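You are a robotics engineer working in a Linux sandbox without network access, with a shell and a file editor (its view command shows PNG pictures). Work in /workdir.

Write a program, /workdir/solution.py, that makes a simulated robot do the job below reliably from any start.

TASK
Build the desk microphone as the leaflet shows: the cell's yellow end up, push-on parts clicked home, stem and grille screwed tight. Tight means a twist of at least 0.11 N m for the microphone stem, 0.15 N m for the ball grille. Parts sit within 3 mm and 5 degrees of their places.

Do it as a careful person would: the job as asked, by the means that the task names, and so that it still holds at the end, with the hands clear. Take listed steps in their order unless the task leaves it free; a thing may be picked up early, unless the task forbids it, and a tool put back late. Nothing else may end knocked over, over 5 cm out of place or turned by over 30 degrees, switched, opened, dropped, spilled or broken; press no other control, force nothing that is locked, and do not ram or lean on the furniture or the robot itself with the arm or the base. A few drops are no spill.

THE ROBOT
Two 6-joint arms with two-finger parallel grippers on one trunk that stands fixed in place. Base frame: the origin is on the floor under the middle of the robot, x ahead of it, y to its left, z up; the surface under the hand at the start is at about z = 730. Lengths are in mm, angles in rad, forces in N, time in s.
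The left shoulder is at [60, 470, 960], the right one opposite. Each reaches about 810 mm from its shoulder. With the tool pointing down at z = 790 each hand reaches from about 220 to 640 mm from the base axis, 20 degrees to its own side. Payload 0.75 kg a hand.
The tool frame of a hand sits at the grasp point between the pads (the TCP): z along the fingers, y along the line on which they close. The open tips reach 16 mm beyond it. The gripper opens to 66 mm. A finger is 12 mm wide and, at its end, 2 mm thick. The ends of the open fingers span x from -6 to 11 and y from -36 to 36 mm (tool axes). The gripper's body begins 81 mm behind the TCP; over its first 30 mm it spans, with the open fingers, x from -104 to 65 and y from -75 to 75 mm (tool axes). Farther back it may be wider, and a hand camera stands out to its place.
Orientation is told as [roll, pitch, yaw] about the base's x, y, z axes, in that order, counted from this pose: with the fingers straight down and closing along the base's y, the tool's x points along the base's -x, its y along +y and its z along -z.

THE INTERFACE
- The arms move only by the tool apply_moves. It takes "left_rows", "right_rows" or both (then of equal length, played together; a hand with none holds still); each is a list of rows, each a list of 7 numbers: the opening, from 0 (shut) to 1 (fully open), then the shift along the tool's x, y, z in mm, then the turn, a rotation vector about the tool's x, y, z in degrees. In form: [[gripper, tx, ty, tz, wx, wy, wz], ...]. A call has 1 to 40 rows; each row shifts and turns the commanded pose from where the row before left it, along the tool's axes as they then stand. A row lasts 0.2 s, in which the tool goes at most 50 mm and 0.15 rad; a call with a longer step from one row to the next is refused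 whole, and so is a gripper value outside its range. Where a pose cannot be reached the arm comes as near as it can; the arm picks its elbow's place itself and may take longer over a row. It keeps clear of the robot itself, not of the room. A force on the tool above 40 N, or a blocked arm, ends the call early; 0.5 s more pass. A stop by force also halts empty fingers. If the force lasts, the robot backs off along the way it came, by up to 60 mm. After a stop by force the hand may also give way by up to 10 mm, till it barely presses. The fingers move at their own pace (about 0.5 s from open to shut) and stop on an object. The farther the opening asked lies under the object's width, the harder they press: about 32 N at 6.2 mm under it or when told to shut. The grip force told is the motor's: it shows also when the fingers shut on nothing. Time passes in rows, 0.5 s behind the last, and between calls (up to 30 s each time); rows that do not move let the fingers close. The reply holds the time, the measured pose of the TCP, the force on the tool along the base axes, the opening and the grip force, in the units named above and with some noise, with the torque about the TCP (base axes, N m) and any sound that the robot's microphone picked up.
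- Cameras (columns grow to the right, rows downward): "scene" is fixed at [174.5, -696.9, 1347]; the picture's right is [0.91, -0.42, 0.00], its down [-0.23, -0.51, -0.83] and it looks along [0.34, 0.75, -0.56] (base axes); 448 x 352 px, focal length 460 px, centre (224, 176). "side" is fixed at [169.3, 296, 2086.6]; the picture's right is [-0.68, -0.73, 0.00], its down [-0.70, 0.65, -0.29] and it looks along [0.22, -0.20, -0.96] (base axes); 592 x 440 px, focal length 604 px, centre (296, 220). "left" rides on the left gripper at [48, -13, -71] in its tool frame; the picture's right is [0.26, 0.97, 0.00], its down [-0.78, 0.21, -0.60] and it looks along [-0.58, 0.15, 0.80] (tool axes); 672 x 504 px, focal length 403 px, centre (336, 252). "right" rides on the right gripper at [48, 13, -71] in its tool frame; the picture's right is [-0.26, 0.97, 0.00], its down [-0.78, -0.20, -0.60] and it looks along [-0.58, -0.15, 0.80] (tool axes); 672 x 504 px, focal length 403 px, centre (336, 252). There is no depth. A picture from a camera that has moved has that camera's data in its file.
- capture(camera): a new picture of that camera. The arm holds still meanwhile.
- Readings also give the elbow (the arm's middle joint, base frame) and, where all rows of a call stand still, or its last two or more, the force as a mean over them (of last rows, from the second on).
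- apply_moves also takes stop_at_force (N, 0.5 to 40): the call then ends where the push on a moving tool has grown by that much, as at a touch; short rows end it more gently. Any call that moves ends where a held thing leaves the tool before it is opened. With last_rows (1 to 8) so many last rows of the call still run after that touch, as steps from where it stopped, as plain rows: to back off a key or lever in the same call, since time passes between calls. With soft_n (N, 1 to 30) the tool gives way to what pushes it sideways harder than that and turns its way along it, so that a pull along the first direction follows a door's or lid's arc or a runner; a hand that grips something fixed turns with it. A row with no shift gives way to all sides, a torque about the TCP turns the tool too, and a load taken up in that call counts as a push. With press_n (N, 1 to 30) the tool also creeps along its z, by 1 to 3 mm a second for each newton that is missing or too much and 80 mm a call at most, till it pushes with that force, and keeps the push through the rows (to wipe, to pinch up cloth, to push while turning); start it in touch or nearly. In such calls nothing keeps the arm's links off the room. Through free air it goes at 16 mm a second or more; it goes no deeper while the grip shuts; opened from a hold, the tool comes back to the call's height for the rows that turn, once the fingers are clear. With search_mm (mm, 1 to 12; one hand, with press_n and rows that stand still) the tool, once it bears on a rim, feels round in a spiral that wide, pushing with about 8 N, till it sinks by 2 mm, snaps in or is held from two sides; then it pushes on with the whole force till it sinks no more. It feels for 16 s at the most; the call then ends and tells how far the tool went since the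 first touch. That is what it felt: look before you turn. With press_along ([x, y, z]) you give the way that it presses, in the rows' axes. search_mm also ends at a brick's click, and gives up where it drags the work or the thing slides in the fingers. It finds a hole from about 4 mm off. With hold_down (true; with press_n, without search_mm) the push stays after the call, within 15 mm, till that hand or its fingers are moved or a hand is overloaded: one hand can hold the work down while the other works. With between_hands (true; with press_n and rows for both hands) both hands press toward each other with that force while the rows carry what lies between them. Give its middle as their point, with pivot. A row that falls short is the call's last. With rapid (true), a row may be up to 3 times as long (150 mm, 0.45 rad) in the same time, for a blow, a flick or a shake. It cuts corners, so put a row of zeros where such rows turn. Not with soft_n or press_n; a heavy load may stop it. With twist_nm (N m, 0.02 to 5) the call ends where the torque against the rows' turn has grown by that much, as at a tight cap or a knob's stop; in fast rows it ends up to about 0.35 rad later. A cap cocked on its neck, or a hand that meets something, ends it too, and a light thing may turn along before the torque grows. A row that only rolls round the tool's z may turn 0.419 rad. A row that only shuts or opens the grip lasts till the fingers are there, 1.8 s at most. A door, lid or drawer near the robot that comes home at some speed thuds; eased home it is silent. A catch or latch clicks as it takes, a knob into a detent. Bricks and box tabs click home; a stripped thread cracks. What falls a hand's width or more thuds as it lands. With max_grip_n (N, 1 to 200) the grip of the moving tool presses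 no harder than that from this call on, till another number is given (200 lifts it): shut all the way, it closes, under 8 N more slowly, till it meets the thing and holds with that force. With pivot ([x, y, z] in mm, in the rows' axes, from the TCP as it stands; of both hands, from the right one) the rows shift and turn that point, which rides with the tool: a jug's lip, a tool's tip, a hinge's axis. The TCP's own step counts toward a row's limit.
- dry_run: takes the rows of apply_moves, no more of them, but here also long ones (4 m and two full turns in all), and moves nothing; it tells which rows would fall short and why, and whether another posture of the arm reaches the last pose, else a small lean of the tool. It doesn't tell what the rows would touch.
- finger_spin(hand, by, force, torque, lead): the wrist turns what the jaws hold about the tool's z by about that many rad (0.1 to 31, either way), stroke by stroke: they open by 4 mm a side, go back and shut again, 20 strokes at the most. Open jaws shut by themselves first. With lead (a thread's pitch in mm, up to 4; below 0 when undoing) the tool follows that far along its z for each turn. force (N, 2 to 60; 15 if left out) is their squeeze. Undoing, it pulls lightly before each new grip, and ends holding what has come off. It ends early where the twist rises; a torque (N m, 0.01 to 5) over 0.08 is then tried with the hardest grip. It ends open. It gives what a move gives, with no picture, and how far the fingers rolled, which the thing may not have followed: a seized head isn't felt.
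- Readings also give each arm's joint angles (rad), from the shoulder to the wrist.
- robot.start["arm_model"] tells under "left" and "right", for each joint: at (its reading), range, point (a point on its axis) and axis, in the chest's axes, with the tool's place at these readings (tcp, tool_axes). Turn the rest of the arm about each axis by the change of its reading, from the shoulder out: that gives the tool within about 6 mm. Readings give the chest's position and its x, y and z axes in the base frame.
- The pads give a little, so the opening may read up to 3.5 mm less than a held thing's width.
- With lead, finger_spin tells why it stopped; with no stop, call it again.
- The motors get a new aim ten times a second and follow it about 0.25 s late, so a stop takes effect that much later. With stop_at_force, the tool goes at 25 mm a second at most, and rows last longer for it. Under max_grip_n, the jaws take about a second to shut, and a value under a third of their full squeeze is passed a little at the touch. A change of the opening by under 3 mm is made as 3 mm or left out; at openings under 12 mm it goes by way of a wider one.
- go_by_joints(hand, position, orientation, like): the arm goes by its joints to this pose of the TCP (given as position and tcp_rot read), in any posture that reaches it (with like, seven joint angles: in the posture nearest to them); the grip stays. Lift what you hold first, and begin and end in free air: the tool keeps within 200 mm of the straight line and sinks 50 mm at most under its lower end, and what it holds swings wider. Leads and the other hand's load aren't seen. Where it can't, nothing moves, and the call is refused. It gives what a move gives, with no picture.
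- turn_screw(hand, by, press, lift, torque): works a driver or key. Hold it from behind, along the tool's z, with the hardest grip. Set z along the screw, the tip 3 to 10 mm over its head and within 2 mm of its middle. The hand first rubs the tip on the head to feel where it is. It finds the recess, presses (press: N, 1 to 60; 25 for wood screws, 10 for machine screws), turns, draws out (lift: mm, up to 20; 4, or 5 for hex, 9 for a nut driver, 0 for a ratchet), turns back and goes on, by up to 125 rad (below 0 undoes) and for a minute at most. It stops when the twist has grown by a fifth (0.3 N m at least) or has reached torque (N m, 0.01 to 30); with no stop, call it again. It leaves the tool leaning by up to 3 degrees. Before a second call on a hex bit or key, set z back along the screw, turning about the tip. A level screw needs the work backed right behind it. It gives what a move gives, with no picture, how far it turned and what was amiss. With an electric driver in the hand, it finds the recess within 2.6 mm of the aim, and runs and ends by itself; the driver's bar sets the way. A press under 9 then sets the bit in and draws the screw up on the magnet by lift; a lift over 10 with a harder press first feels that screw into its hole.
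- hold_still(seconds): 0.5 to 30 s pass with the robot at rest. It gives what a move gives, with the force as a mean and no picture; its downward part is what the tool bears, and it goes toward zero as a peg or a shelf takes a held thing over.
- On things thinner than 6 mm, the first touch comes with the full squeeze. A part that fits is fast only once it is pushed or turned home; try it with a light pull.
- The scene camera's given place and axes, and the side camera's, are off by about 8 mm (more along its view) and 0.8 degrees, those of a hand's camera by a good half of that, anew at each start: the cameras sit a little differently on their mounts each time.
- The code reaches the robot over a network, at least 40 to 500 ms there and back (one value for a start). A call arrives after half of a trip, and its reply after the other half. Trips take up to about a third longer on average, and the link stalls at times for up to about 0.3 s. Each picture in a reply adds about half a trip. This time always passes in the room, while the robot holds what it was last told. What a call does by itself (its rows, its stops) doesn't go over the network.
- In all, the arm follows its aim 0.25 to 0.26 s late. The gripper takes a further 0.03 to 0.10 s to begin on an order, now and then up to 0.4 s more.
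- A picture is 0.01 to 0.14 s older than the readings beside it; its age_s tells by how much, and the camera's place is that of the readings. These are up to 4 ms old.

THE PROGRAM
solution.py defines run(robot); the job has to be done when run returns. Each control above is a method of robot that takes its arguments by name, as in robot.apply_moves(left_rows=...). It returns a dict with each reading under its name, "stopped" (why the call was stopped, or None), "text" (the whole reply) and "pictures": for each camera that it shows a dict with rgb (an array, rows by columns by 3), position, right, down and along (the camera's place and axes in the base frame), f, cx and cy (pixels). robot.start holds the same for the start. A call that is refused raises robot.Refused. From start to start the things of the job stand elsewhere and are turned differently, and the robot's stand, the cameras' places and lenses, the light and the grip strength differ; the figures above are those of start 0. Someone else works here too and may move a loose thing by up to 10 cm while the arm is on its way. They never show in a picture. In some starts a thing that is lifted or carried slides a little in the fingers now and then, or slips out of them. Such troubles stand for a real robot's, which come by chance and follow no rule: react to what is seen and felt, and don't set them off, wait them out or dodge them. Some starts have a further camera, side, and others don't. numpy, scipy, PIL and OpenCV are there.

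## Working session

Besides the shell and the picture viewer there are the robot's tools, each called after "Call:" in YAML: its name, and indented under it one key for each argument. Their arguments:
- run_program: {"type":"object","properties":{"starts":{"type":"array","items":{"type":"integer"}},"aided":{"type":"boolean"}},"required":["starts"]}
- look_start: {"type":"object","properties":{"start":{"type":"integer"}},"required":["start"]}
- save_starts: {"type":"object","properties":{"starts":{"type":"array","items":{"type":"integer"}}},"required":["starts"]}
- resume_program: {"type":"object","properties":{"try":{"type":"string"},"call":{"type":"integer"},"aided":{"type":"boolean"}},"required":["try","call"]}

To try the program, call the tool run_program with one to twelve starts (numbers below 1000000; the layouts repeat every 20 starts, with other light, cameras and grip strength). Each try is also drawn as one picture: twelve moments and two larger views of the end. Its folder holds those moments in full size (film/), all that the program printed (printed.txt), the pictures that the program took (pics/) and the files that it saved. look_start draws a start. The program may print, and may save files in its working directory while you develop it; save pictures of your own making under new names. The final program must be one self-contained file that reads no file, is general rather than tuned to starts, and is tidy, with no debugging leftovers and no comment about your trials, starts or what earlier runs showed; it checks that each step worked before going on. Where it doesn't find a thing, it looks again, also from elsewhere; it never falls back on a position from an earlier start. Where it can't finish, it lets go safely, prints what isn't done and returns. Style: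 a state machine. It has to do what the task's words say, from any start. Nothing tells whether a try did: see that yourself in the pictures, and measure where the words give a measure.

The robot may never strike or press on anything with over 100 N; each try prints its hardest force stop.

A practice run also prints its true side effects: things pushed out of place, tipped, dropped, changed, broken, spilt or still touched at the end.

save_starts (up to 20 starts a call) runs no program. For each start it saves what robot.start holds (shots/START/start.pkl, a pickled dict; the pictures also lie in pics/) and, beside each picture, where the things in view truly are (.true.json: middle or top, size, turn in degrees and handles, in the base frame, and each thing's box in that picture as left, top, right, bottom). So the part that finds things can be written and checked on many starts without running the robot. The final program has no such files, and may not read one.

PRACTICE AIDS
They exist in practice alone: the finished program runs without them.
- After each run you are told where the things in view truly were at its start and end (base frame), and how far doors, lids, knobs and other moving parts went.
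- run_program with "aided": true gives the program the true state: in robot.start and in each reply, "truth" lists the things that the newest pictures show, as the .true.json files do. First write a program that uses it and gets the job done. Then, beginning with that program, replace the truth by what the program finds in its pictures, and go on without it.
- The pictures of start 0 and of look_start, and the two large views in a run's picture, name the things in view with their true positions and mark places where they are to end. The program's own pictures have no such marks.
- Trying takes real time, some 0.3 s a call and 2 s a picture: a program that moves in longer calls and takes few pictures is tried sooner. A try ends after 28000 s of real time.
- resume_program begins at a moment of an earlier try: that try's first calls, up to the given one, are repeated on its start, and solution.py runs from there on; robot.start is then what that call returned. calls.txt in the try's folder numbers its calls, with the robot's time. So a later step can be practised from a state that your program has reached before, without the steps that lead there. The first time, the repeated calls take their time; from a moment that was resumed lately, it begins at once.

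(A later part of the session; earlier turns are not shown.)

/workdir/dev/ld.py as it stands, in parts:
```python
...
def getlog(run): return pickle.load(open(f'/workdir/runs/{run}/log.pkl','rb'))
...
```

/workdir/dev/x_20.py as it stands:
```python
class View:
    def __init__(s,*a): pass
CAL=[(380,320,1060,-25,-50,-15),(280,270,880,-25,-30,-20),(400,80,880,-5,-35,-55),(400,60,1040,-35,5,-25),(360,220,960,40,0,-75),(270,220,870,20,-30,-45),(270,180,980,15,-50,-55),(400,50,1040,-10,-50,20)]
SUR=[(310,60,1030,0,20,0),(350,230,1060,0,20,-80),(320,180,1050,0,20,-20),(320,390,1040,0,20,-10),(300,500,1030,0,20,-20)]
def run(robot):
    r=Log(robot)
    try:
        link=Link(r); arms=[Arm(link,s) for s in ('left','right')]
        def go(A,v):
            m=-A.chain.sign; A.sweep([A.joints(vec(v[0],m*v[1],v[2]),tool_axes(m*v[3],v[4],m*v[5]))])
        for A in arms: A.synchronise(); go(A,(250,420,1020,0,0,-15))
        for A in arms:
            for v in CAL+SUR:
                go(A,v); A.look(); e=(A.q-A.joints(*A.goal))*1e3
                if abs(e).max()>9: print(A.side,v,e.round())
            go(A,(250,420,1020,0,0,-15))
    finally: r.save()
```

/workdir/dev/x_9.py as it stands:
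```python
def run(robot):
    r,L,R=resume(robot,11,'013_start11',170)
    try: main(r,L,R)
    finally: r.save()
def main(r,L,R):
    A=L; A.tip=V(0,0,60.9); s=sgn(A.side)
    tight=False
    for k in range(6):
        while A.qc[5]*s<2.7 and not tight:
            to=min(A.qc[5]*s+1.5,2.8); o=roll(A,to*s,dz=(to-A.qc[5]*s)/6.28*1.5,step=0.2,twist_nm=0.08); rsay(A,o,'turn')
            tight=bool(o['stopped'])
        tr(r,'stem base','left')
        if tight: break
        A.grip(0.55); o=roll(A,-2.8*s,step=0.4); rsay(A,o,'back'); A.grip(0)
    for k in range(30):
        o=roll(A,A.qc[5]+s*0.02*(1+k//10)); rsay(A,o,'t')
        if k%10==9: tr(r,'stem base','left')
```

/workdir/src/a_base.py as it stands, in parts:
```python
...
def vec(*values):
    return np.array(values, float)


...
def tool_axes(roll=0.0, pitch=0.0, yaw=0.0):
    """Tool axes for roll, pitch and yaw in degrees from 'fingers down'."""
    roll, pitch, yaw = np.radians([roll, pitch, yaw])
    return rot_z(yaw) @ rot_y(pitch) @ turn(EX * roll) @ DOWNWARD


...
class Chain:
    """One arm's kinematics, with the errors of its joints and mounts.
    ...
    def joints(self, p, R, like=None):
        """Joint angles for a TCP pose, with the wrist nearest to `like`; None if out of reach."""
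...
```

View /workdir/v/a.png

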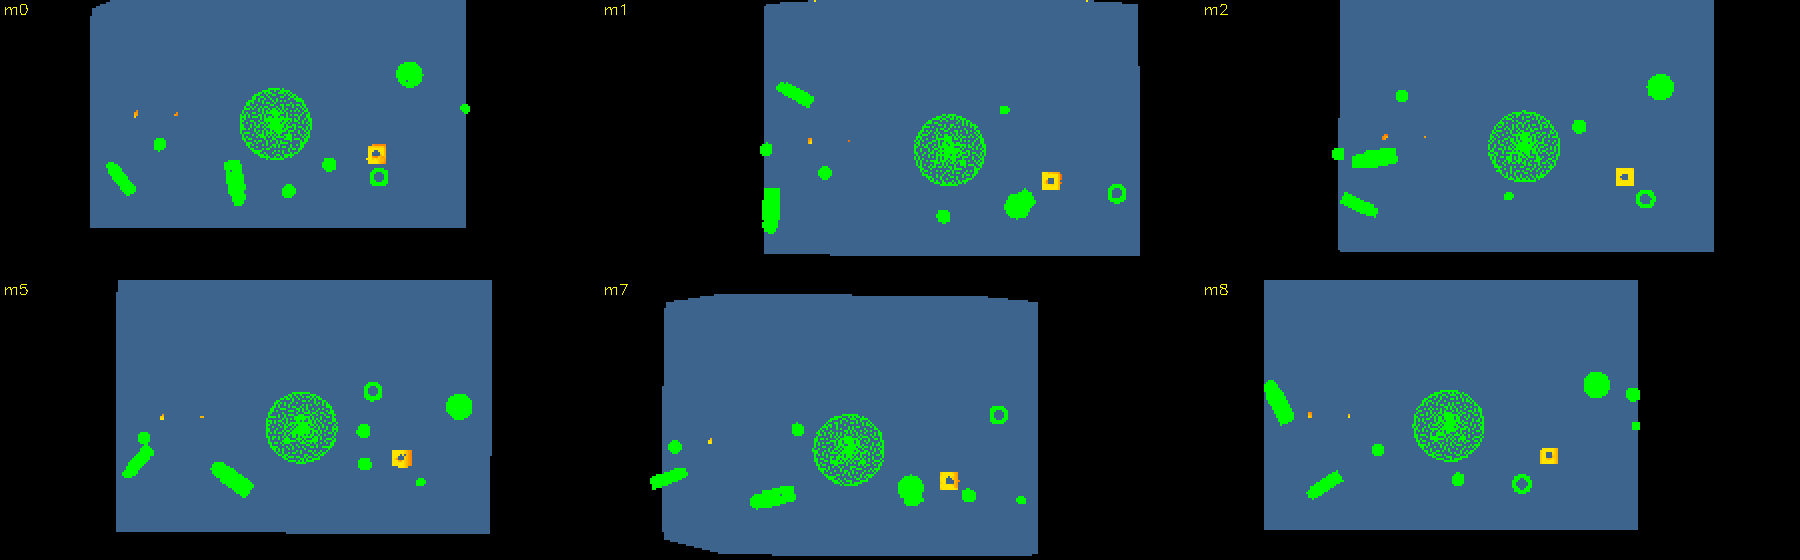

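```bash
cd /workdir; grep -l "stud\|drag" dev/x_*.py; for n in 5 7 8 9 10; do echo "## $n"; sed -n '5,40p' dev/x_$n.py | cut -c1-220; done | head -70; head -30 runs/011_start11/printed.txt | cut -c1-170
```

```text
dev/x_5.py
## 5
def stand(A,c0,yaw,rad,length,h,spot,phi=25):
    a=Rz(np.radians(yaw))@V(1,0,0); g=V(c0[0],c0[1],740+rad)+a*(h-length/2)
    Rg=D(0,phi,yaw); A.tip=V(2,0,8)
    print('grasp q',A.joints(g,Rg))
    A.jump(g+Z*100,Rg); A.grip((2*rad+20)/66); A.go(g+Z*50); A.cap(); A.down(g,[30,24,18,12,8,4,2,0]); A.grip(0); A.cap()
    P,Rm=A.pose; A.tip=Rm.T@(g-a*h-P); A.tip[1]=0; A.t=A.at; A.go(A.at+Z*120); A.cap()
    Rs=mat(np.cross(a,Z)*np.pi/2)@Rm; best=[]
    for y in range(0,360,10):
        Rr=Rz(np.radians(y))@Rs
        q=A.joints(spot,Rr,like=np.array([0,0,0,0,1,0]))
        if ok(q,0.2) and abs(q[4])>0.45 and q[2]>0.6: best.append((abs(q[3])+0.2*abs(q[5]),y,q))
    _,y,q=min(best); Rr=Rz(np.radians(y))@Rs; print(y,q)
    A.jump(spot+Z*90,Rr,A.joints(spot+Z*90,Rr,q)); A.cap(); A.down(spot,[24,18,12,8,5,3]); push(A,spot,[1,-1,-3]); A.cap()
    A.relax(); A.grip((2*rad+20)/66); A.cap(); A.go(A.at+Z*90,step=10); A.cap()
def main(r,L,R):
    T=TR
    park(R)
    st=c('base')*[1,1,0]+[22,0,767]; Rr=D(0,-12,natyaw(L,st)); L.tip=V(3,0,15.75)
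    L.jump(st+Z*70,Rr); L.grip(0.45); L.down(st,[30,24,18,12,8,4,2,0]); L.grip(0)
    goal=V(325,-10,767)
    for i in range(8):
        e=goal-L.at; e[2]=0
        if e[0]>-4: break
        L.go(L.t+e*min(1,30/np.linalg.norm(e))+Z*(767-L.at[2])*0.5,step=6,tag='drag')
    leave(L,10); L.cap(); park(L); T.update(tr(r,'base stem barrel cap knob'))
    b=c('base')*[1,1,0]; Rb=Rz(np.radians(T['base']['yaw']+90))
    for n,post,top in (('cap',[-24,-28,0],772),('knob',[-24,28,0],775.3)):
        pick(L,c(n),744,22); t=b+Rb@post+Z*top
        hover(L,t); push(L,t,[0,-3,-6,-9,-12,-15,-18,-21,-25,-29,-33]); L.cap(); leave(L,22)
    park(L); T.update(tr(r,'base stem barrel cap knob'))
    stand(L,c('stem'),169,10.5,72,50,V(290,130,740)); park(L); T.update(tr(r,'base stem barrel'))
    stand(L,c('barrel'),230,15.5,87,50,V(290,240,740)); park(L); T.update(tr(r,'base stem barrel'))
## 7
def lift(A,c0,yaw,rad,length,h,phi=25):
    a=Rz(np.radians(yaw))@V(1,0,0); g=V(c0[0],c0[1],740+rad)+a*(h-length/2)
    Rg=D(0,phi,yaw); A.tip=V(2,0,8)
    print('grasp q',A.joints(g,Rg))
    A.jump(g+Z*100,Rg); A.grip((2*rad+20)/66); A.go(g+Z*50); A.cap(); A.down(g,[30,24,18,12,8,4,2,0]); A.grip(0); A.cap()
    P,Rm=A.pose; A.tip=Rm.T@(g-a*h-P); A.tip[1]=0; A.t=A.at; A.go(A.at+Z*120); A.cap()
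    return a,Rm
def stand(A,a,Rm,rad,spot):
    Rs=mat(np.cross(a,Z)*np.pi/2)@Rm; best=[]
    for y in range(0,360,10):
        Rr=Rz(np.radians(y))@Rs
        q=A.joints(spot,Rr,like=np.array([0,0,0,0,1,0]))
        if ok(q,0.2) and abs(q[4])>0.45 and q[2]>0.6: best.append((abs(q[3])+0.2*abs(q[5]),y,q))
    _,y,q=min(best); Rr=Rz(np.radians(y))@Rs; print(y,q)
    A.jump(spot+Z*90,Rr,A.joints(spot+Z*90,Rr,q)); A.cap(); A.down(spot,[24,18,12,8,5,3]); push(A,spot,[1,-1,-3]); A.cap()
    A.relax(); A.grip((2*rad+20)/66); A.cap(); A.go(A.at+Z*90,step=10); A.cap()
def main(r,L,R):
    a=Rz(np.radians(169))@V(1,0,0); Rm=L.pose[1]; L.tip=V(2,0,8)-Rm.T@a*50; L.t=L.at
    stand(L,a,Rm,10.5,V(390,130,740)); park(L); tr(r,'stem barrel')
    pick(L,c('stem'),785,21,x=0)
    b=c('base')*[1,1,0]; t=b+Rz(np.radians(TR['base']['yaw']+90))@V(22,0,0)+Z*776
    hover(L,t); push(L,t,[0,-2,-4,-6,-8,-10]); L.cap(); tr(r,'stem base')
## 8
def show(A,o,tag):
    A.t=A.at; A.say(tag,o); print('   ',[l for l in o['text'].split('\n') if not l.startswith(('left_','right_','chest','clock'))],'q6',A.q[5])
def main(r,L,R):
    A=L; A.tip=V(0,0,60.9); A.t=A.at
    A.relax(); A.grip(0.45); tr(r,'stem base')
    t=V(323.7,-13.3,A.at[2]); A.R=D(0,0,natyaw(A,t)); A.down(t,[0,0,0,0]); A.cap()
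    for i in range(6):
        o=r.finger_spin(hand='left',by=6.28,force=15,torque=0.13,lead=1.5); show(A,o,'spin'); A.cap(); tr(r,'stem base')
## 9
def main(r,L,R):
    A=L; A.tip=V(0,0,60.9); s=sgn(A.side)
    tight=False
    for k in range(6):
1 r jump at [ 249.7 -399.3  997.4] err [-0.3  0.7 -2.6] [-0.4  0.7 -0.1] F [2.7, 1.9, 1.2] Tz -0.08 w 66.1 
2 l jump at [439.1   4.9 825.2] err [ -5.9   4.9 -11.8] [1.5 1.4 0.2] F [-6.0, 7.6, 1.3] Tz 0.12 w 66.1 
3 l grip at [440.1   3.6 825.4] err [ -4.9   3.6 -11.6] [1.2 1.1 0.1] F [-4.2, 4.4, 0.1] Tz 0.05 w 30.0 
11 l down at [445.6  -0.8 765.9] err [ 0.6 -0.8 -1.1] [-0.4 -0.5 -0.1] F [-5.3, 7.5, 1.7] Tz -0.05 w 30.0 
12 l grip at [446.   -0.5 765.8] err [ 1.  -0.5 -1.2] [-0.4 -0.5 -0.1] F [-1.3, 3.5, 2.4] Tz 0.04 w 9.1 
13 l drag at [436.1   9.5 766.1] err [21.  11.9 -1.6] [-0.4 -1.   2. ] F [14.4, -10.3, -4.9] Tz 0.01 w 9.1 
14 l drag at [419.5  15.6 766.2] err [34.  23.1 -1.9] [-0.  -1.1  3.3] F [15.1, -5.6, -3.8] Tz -0.04 w 9.1 
15 l drag at [391.6   6.  766.3] err [35.  21.4 -2.2] [ 0.1 -1.2  3. ] F [13.5, -5.0, -4.5] Tz -0.1 w 9.1 
16 l drag at [360.1  -3.1 766.3] err [32.7 19.3 -2.6] [ 0.2 -1.   2.9] F [12.3, -5.9, -4.0] Tz -0.02 w 9.1 
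17 l drag at [330.3 -11.7 766.6] err [32.3 16.5 -2.5] [ 0.  -0.9  2.7] F [11.3, -4.5, -5.1] Tz -0.05 w 9.1 
18 l drag at [323.5 -11.7 766.7] err [30.8 14.8 -2.7] [ 0.  -0.9  2.5] F [12.8, -5.4, -4.8] Tz -0.05 w 9.1 
20 l grip at [323.1 -11.3 766.4] err [-0.4  0.4 -0.3] [ 0. -0. -0.] F [1.2, -1.9, 3.5] Tz 0.05 w 24.3 
23 l jump at [250.  399.5 996.9] err [-0.  -0.5 -3.1] [ 0.4  0.5 -0.2] F [3.4, -1.4, 1.1] Tz 0.02 w 24.3 
    {'base': ([303.0, -20.0, 758.0], -70.0, 0), 'stem': ([378.0, 134.0, 750.0], -101.0, 90), 'barrel': ([424.0, 296.0, 756.0], -40.0, 90), 'cap': ([298.0, 245.0, 748.0], 
25 l jump at [294.3 251.  839.6] err [-3.7  6.  -4.4] [0.8 0.9 0.2] F [-4.0, 2.2, 1.0] Tz 0.05 w 24.3 
26 l grip at [294.2 249.7 839.2] err [-3.8  4.7 -4.8] [0.8 0.9 0. ] F [-3.1, 2.6, 0.3] Tz -0.02 w 40.3 
36 l down at [296.4 245.7 743.1] err [-1.6  0.7 -0.9] [0.3 0.2 0.1] F [0.0, 0.1, 2.1] Tz 0.01 w 40.3 
37 l grip at [296.3 245.6 742.6] err [-1.7  0.6 -1.4] [ 0.2  0.3 -0. ] F [-2.0, 1.2, 3.2] Tz 0.04 w 20.5 
tip [ 1.36  0.   18.35]
41 l jump at [288.4 -49.1 820.8] err [ -1.6   5.4 -11.2] [1.5 0.6 0.1] F [-4.7, 10.1, 0.1] Tz -0.02 w 20.5 
49 l down at [290.4 -55.5 774. ] err [ 0.4 -1.  -0.5] [-0.7 -0.1  0.1] F [-2.4, 4.6, 1.4] Tz -0.03 w 20.5 
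51 l h0 at [289.9 -55.6 772.8] err [-0.1 -1.1  0.8] [-0.8 -0.1  0.1] F [1.0, -1.9, 1.7] Tz 0.0 w 20.5 
52 l h-3 at [290.  -55.5 771.9] err [-0.  -1.   2.9] [-0.7 -0.1  0.1] F [-0.3, 4.5, 4.0] Tz 0.03 w 20.5 
53 l h-6 at [290.2 -54.7 766.1] err [ 0.2 -0.2  0.1] [-0.5  0.   0.1] F [-3.1, 6.8, 3.8] Tz 0.02 w 20.5 
54 l h-9 at [290.4 -55.3 766.1] err [ 0.4 -0.7  3.1] [-0.7 -0.   0.1] F [-2.6, 6.2, 5.6] Tz 0.01 w 20.5 
55 l h-12 at [290.7 -55.7 766.1] err [ 0.7 -1.2  6.1] [-0.8 -0.1  0.1] F [-2.2, 3.8, 7.2] Tz 0.02 w 20.5 
56 l h-15 at [290.6 -55.3 765. ] err [ 0.6 -0.8  8. ] [-0.6 -0.   0.1] F [-6.7, 13.6, 12.8] Tz 0.0 w 20.5 {'heard': 'snap'}
59 l grip at [290.5 -54.4 762.2] err [-0.1  0.9 -2.7] [ 0.5  0.1 -0. ] F [-3.7, 7.8, 3.1] Tz 0.01 w 35.7 
61 l jump at [329.2 110.9 829.2] err [ -3.8   2.9 -14.8] [ 1.6  1.1 -0.3] F [3.7, -5.4, -2.4] Tz -0.02 w 35.7 
62 l grip at [329.  111.3 829.1] err [ -4.    3.3 -14.9] [ 1.7  1.1 -0.3] F [3.3, -4.6, -2.0] Tz -0.13 w 39.5 
```

```bash
cd /workdir; sed -n '5,40p' dev/x_9.py | cut -c1-200; grep -h "turn\|back\| t at" runs/014_start11/printed.txt runs/015_start11/printed.txt | cut -c1-150 | head -36; echo; grep -h "turn\|back" runs/021_start11/printed.txt | cut -c1-150 | head -24; grep -h " t at" runs/022_start11/printed.txt | cut -c1-60 | awk 'NR%2==0' | head -20
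```

```text
def main(r,L,R):
    A=L; A.tip=V(0,0,60.9); s=sgn(A.side)
    tight=False
    for k in range(6):
        while A.qc[5]*s<2.7 and not tight:
            to=min(A.qc[5]*s+1.5,2.8); o=roll(A,to*s,dz=(to-A.qc[5]*s)/6.28*1.5,step=0.2,twist_nm=0.08); rsay(A,o,'turn')
            tight=bool(o['stopped'])
        tr(r,'stem base','left')
        if tight: break
        A.grip(0.55); o=roll(A,-2.8*s,step=0.4); rsay(A,o,'back'); A.grip(0)
    for k in range(30):
        o=roll(A,A.qc[5]+s*0.02*(1+k//10)); rsay(A,o,'t')
        if k%10==9: tr(r,'stem base','left')
171 turn at [323.1 -14.3 768. ] q6 -1.49 lag 15 Tz 0.1 F [-1.9, 2.1, 8.4] 19.4  
172 turn at [323.2 -11.8 767.3] q6 -2.787 lag 13 Tz 0.12 F [-4.3, 10.0, 8.7] 19.4  
175 back at [325.4 -14.7 764.7] q6 2.792 lag -8 Tz -0.03 F [0.1, 2.0, 1.3] 36.5  
177 turn at [323.  -13.7 764.3] q6 1.309 lag 9 Tz 0.1 F [-1.4, 2.3, 4.5] 19.8  
178 turn at [324.  -11.2 764. ] q6 -0.188 lag 12 Tz 0.06 F [-4.6, 8.1, 1.8] 19.8  
179 turn at [326.4 -12.5 763.7] q6 -1.682 lag 18 Tz 0.09 F [-0.1, 0.6, 1.6] 19.8  
180 turn at [326.3 -14.8 763.5] q6 -2.783 lag 17 Tz 0.06 F [-3.4, 6.0, 0.2] 19.8  
183 back at [326.  -15.1 763.1] q6 2.79 lag -10 Tz -0.07 F [2.8, -3.8, 0.6] 36.9  
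185 turn at [322.7 -13.7 762.1] q6 1.316 lag 16 Tz 0.09 F [-1.9, 1.8, 3.5] 19.4  
186 turn at [324.  -11.2 761.9] q6 -0.191 lag 9 Tz 0.05 F [-3.7, 5.2, 0.9] 19.4  
187 turn at [326.8 -12.5 761.6] q6 -1.687 lag 13 Tz 0.11 F [-1.9, 3.8, 0.0] 19.4  
188 turn at [326.4 -14.8 761.4] q6 -2.786 lag 14 Tz 0.04 F [-1.0, 1.9, -0.5] 19.4  
191 back at [325.  -13.3 761. ] q6 2.796 lag -4 Tz -0.07 F [1.9, -3.1, 0.2] 36.5  
193 turn at [324.6 -13.3 760.7] q6 1.323 lag 23 Tz 0.11 F [-0.4, 0.3, 1.8] 19.4  
194 turn at [324.6 -13.2 760.4] q6 -0.182 lag 18 Tz 0.06 F [-3.4, 7.9, 0.1] 19.4  
195 turn at [324.6 -13.4 759.9] q6 -1.688 lag 12 Tz 0.09 F [-0.4, 1.3, -0.7] 19.4  
196 turn at [323.7 -13.1 760.2] q6 -2.164 lag 0 Tz -0.16 F [-1.8, 4.0, 0.0] 19.8  stopped in row 4 (left hand): the torque
198 t at [323.6 -13.1 760.1] q6 -2.164 lag 20 Tz 0.19 F [-2.3, 5.1, -0.9] 19.8  
199 t at [323.7 -13.1 760.2] q6 -2.173 lag 30 Tz 0.36 F [-3.8, 4.9, 0.0] 19.8  
200 t at [323.6 -13.1 760.2] q6 -2.195 lag 29 Tz 0.37 F [-1.9, 4.9, -0.6] 19.8  
201 t at [323.6 -13.1 760.2] q6 -2.217 lag 27 Tz 0.33 F [-2.3, 5.0, -0.4] 19.8  
202 t at [323.7 -13.1 760.2] q6 -2.236 lag 28 Tz 0.37 F [-2.0, 3.3, -0.2] 19.8  
203 t at [323.8 -13.  760.2] q6 -2.255 lag 28 Tz 0.31 F [-3.7, 3.8, -0.3] 19.8  
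204 t at [323.9 -13.1 760.2] q6 -2.276 lag 28 Tz 0.24 F [-2.2, 4.9, 0.2] 19.8  
205 t at [323.9 -13.  760.2] q6 -2.295 lag 29 Tz 0.32 F [-1.8, 4.7, 0.4] 19.8  
206 t at [323.9 -13.  760.2] q6 -2.316 lag 28 Tz 0.28 F [-2.1, 3.5, -0.2] 19.8  
207 t at [323.9 -13.  760.3] q6 -2.337 lag 26 Tz 0.23 F [-1.8, 3.8, 0.6] 19.8  
209 t at [323.9 -12.9 760.3] q6 -2.376 lag 28 Tz 0.26 F [-2.4, 2.9, -1.0] 19.8  
210 t at [324.  -12.9 760.3] q6 -2.419 lag 25 Tz 0.23 F [-1.6, 2.4, 0.5] 19.8  
211 t at [323.9 -13.  760.3] q6 -2.47 lag 13 Tz 0.15 F [-0.5, 1.6, -0.1] 19.4  
212 t at [324.3 -13.  760.2] q6 -2.504 lag 20 Tz 0.2 F [-1.7, 3.1, -0.2] 19.4  
213 t at [324.5 -12.9 760.2] q6 -2.545 lag 19 Tz 0.25 F [-2.0, 3.2, 0.1] 19.4  
214 t at [324.6 -13.  760.2] q6 -2.577 lag 27 Tz 0.32 F [0.6, -2.1, 1.2] 19.4  
215 t at [324.9 -13.2 760.2] q6 -2.619 lag 25 Tz 0.38 F [1.4, -4.4, 1.3] 19.4  
216 t at [325.  -13.2 760.1] q6 -2.653 lag 31 Tz 0.44 F [1.2, -3.8, -0.2] 19.4  
217 t at [325.1 -13.6 760.1] q6 -2.695 lag 29 Tz 0.38 F [1.2, -3.8, 1.7] 19.8  

546 turn at [323.6 -14.5 897.9] q6 1.482 lag -14 Tz 0.06 F [1.6, 0.5, 3.4] 44.8  
547 turn at [323.8 -14.1 897.7] q6 2.792 lag -8 Tz 0.09 F [-1.3, 0.6, 0.9] 44.8  
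550 back at [324.5 -16.  896. ] q6 -2.799 lag 1 Tz -0.1 F [-0.5, 0.6, -0.5] 65.7  
552 turn at [321.9 -14.2 895.5] q6 -1.313 lag -13 Tz 0.08 F [1.0, 4.6, 1.4] 44.5  
553 turn at [322.6 -13.9 894.9] q6 0.183 lag -17 Tz 0.09 F [-0.7, 0.1, 0.0] 44.1  
554 turn at [323.  -13.2 894.7] q6 1.68 lag -20 Tz 0.09 F [0.1, 2.2, -0.1] 44.1  
555 turn at [324.3 -13.1 894.5] q6 2.784 lag -16 Tz 0.08 F [0.5, 1.0, 0.8] 44.1  
558 back at [323.1 -16.3 893.3] q6 -2.793 lag 7 Tz -0.05 F [-2.5, -4.0, -0.3] 66.1  
560 turn at [322.1 -13.6 893. ] q6 -1.312 lag -12 Tz 0.09 F [0.8, 3.4, -0.1] 44.5  
561 turn at [322.9 -15.2 893.1] q6 0.185 lag -15 Tz 0.09 F [-2.5, -2.8, 1.0] 44.1  
562 turn at [321.8 -13.4 892.8] q6 1.682 lag -18 Tz 0.1 F [1.9, 4.0, 1.3] 44.1  
563 turn at [323.3 -14.3 892.9] q6 2.785 lag -15 Tz 0.09 F [1.0, 3.1, -0.3] 44.1  
566 back at [323.5 -15.7 893.8] q6 -2.793 lag 7 Tz -0.04 F [0.7, 0.2, 0.1] 66.1  
568 turn at [322.  -13.4 893.5] q6 -1.321 lag -21 Tz 0.07 F [0.3, 1.8, 1.0] 44.5  
569 turn at [323.5 -14.7 893.2] q6 0.184 lag -16 Tz 0.11 F [2.2, 3.6, -0.5] 44.1  
570 turn at [322.8 -13.4 893.1] q6 1.676 lag -24 Tz 0.09 F [0.5, 1.1, -0.6] 44.1  
571 turn at [323.9 -14.1 893. ] q6 2.781 lag -19 Tz 0.15 F [1.1, 1.0, -0.3] 44.1  
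574 back at [323.1 -17.5 891.5] q6 -2.799 lag 1 Tz -0.06 F [-0.2, -1.2, -1.1] 66.1  
576 turn at [320.9 -13.2 891.9] q6 -1.321 lag -21 Tz 0.18 F [-1.3, -1.6, 0.5] 44.5  
577 turn at [322.9 -14.3 892.7] q6 0.176 lag -24 Tz 0.19 F [-1.8, 1.2, 0.2] 44.5  
578 turn at [323.1 -12.6 892.5] q6 1.674 lag -26 Tz 0.16 F [5.2, 8.4, 3.7] 44.5  
579 turn at [324.8 -13.9 892.1] q6 2.777 lag -23 Tz 0.18 F [3.4, 7.4, 2.8] 44.1  
582 back at [323.8 -18.1 890.9] q6 -2.801 lag -1 Tz -0.03 F [-2.1, -2.5, -1.2] 66.1  
584 turn at [321.1 -13.3 891.4] q6 -1.325 lag -25 Tz 0.14 F [-3.2, -2.7, -0.4] 44.5  
636 t at [323.  -14.9 891.5] q6 -2.329 lag -29 Tz 0.25 F [3.
638 t at [323.  -14.8 891.5] q6 -2.301 lag -21 Tz 0.31 F [3.
641 t at [322.8 -14.8 891.5] q6 -2.285 lag -25 Tz 0.28 F [4.
643 t at [322.7 -14.7 891.5] q6 -2.266 lag -26 Tz 0.31 F [3.
645 t at [322.4 -14.8 891.6] q6 -2.247 lag -27 Tz 0.3 F [3.0
648 t at [322.4 -14.7 891.6] q6 -2.225 lag -25 Tz 0.29 F [0.
650 t at [322.3 -14.7 891.6] q6 -2.208 lag -28 Tz 0.32 F [1.
653 t at [322.3 -14.6 891.6] q6 -2.193 lag -33 Tz 0.3 F [4.5
655 t at [322.2 -14.6 891.6] q6 -2.169 lag -29 Tz 0.31 F [0.
657 t at [322.1 -14.5 891.6] q6 -2.151 lag -31 Tz 0.42 F [3.
660 t at [321.9 -14.6 891.8] q6 -2.114 lag -34 Tz 0.44 F [2.
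662 t at [321.7 -14.4 891.8] q6 -2.072 lag -32 Tz 0.42 F [2.
665 t at [321.6 -14.2 891.8] q6 -2.032 lag -32 Tz 0.48 F [-2
667 t at [321.6 -14.1 891.9] q6 -1.993 lag -33 Tz 0.5 F [-0.
669 t at [321.1 -14.  892. ] q6 -1.956 lag -36 Tz 0.54 F [-0
672 t at [320.9 -13.8 892.1] q6 -1.906 lag -26 Tz 0.19 F [-2
674 t at [320.9 -13.5 892.2] q6 -1.868 lag -28 Tz 0.44 F [-1
677 t at [320.8 -13.3 892.2] q6 -1.83 lag -30 Tz 0.45 F [-2.
679 t at [320.8 -13.  892.3] q6 -1.789 lag -29 Tz 0.46 F [-1
681 t at [320.8 -12.9 892.3] q6 -1.75 lag -30 Tz 0.47 F [-0.
```

```bash
cd /workdir; cat > dev/t.py <<'EOF'
from ld import *
exec(open('x_20.py').read().split('def run')[0].split('pass')[1])
c=Chain('left')
for v in CAL+SUR+[(250,420,1020,0,0,-15)]: print(v,c.joints(vec(*v[:3]),tool_axes(*v[3:])))
for s in range(10):
    log=getlog(f'024_start{s}'); print(log[-1]['out']['clock'],end=' ')
log=getlog('023_start11')
print(set(str(e['out'].get('stopped')) for e in log)); print([e for e in log if e['name']=='apply_moves'][-1]['out']['text'])
EOF
cd dev; python t.py; ls -la --time-style=full-iso ../runs/024_start3 | head; tail -3 ../runs/024_start3/calls.txt
```

```text
(380, 320, 1060, -25, -50, -15) [ 0.16 -0.46  2.29  0.9   0.68 -0.85]
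(280, 270, 880, -25, -30, -20) [ 0.5  -0.22  2.66  1.25  0.38 -1.09]
(400, 80, 880, -5, -35, -55) [ 0.78  0.37  1.83  0.5   0.4  -0.62]
(400, 60, 1040, -35, 5, -25) [0.66 0.56 0.95 0.61 1.57 0.27]
(360, 220, 960, 40, 0, -75) [ 1.01  0.04  2.04 -0.81  1.01  0.14]
(270, 220, 870, 20, -30, -45) [ 1.18 -0.01  2.45 -1.03  0.62  1.33]
(270, 180, 980, 15, -50, -55) [ 1.18 -0.32  2.45 -1.18  0.46  1.29]
(400, 50, 1040, -10, -50, 20) [ 1.17  0.43  1.28 -0.89  1.27  1.65]
(310, 60, 1030, 0, 20, 0) [0.91 0.62 0.79 0.29 1.94 0.99]
(350, 230, 1060, 0, 20, -80) [ 0.79  0.25  1.29 -0.21  1.89 -0.64]
(320, 180, 1050, 0, 20, -20) [0.77 0.32 1.21 0.15 1.93 0.45]
(320, 390, 1040, 0, 20, -10) [ 0.27 -0.06  1.75  0.03  1.8   0.1 ]
(300, 500, 1030, 0, 20, -20) [-0.02 -0.17  1.9  -0.13  1.74 -0.37]
(250, 420, 1020, 0, 0, -15) [ 0.26 -0.54  2.2  -0.    1.48 -0.  ]
82.9 77.2 81.8 91.4 75.2 81.6 85.2 73.5 76.7 84.6 {'stopped in row 4 (left hand): the torque grew by the amount asked; the commanded pose is now the measured one', 'None'}
clock: 793.7
left_position: [330.1, 58.9, 871.1]
left_tcp_rot: [0.171, -1.407, -2.091]
left_ft_force: [0.3, -1.0, -1.4]
left_wrist_torque: [0.0, -0.06, 0.03]
left_width: 65.7
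left_grasp_force: 0.1
left_joint angles: [0.59, 0.696, 0.0, 1.854, 1.682, 1.3, -2.574]
left_elbow: [257.9, 338.0, 1151.9]
right_position: [321.4, -15.6, 1045.1]
right_tcp_rot: [0.02, -0.005, 1.065]
right_ft_force: [-5.7, -9.0, -4.5]
right_wrist_torque: [0.04, -0.07, 0.01]
right_width: 0.0
right_grasp_force: 26.0
right_joint angles: [1.04, 0.695, 0.0, 0.562, 0.023, 1.88, -0.017]
right_elbow: [180.0, -264.8, 1152.0]
right joints allow a turn about the tool's z of: [2.967, -2.967]
chest position: [-0.0, -0.1, 960.0]
chest axes: [[1.0, 0.0, 0.0], [0.0, 1.0, 0.0], [0.0, 0.0, 1.0]]
total 15044
drwxr-xr-x  4 agent agent     4096 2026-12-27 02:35:46.668690283 +0000 .
drwxr-xr-x 42 agent agent     4096 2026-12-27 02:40:37.148704170 +0000 ..
-rw-r--r--  1 agent agent     1161 1970-01-01 00:00:00.000000000 +0000 calls.txt
drwxr-xr-x  2 agent agent     4096 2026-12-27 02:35:46.656690283 +0000 film
-rw-r--r--  1 agent agent  1119358 1970-01-01 00:00:00.000000000 +0000 film.png
-rw-r--r--  1 agent agent 14239132 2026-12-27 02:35:43.092690112 +0000 log.pkl
drwxr-xr-x  2 agent agent     4096 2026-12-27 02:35:42.606354514 +0000 pics
-rw-r--r--  1 agent agent      715 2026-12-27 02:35:41.636690043 +0000 printed.txt
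-rw-r--r--  1 agent agent    13041 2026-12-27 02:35:09.949621302 +0000 solution.py
56 89.3 s apply_moves
57 89.6 s capture
58 91.4 s apply_moves
```

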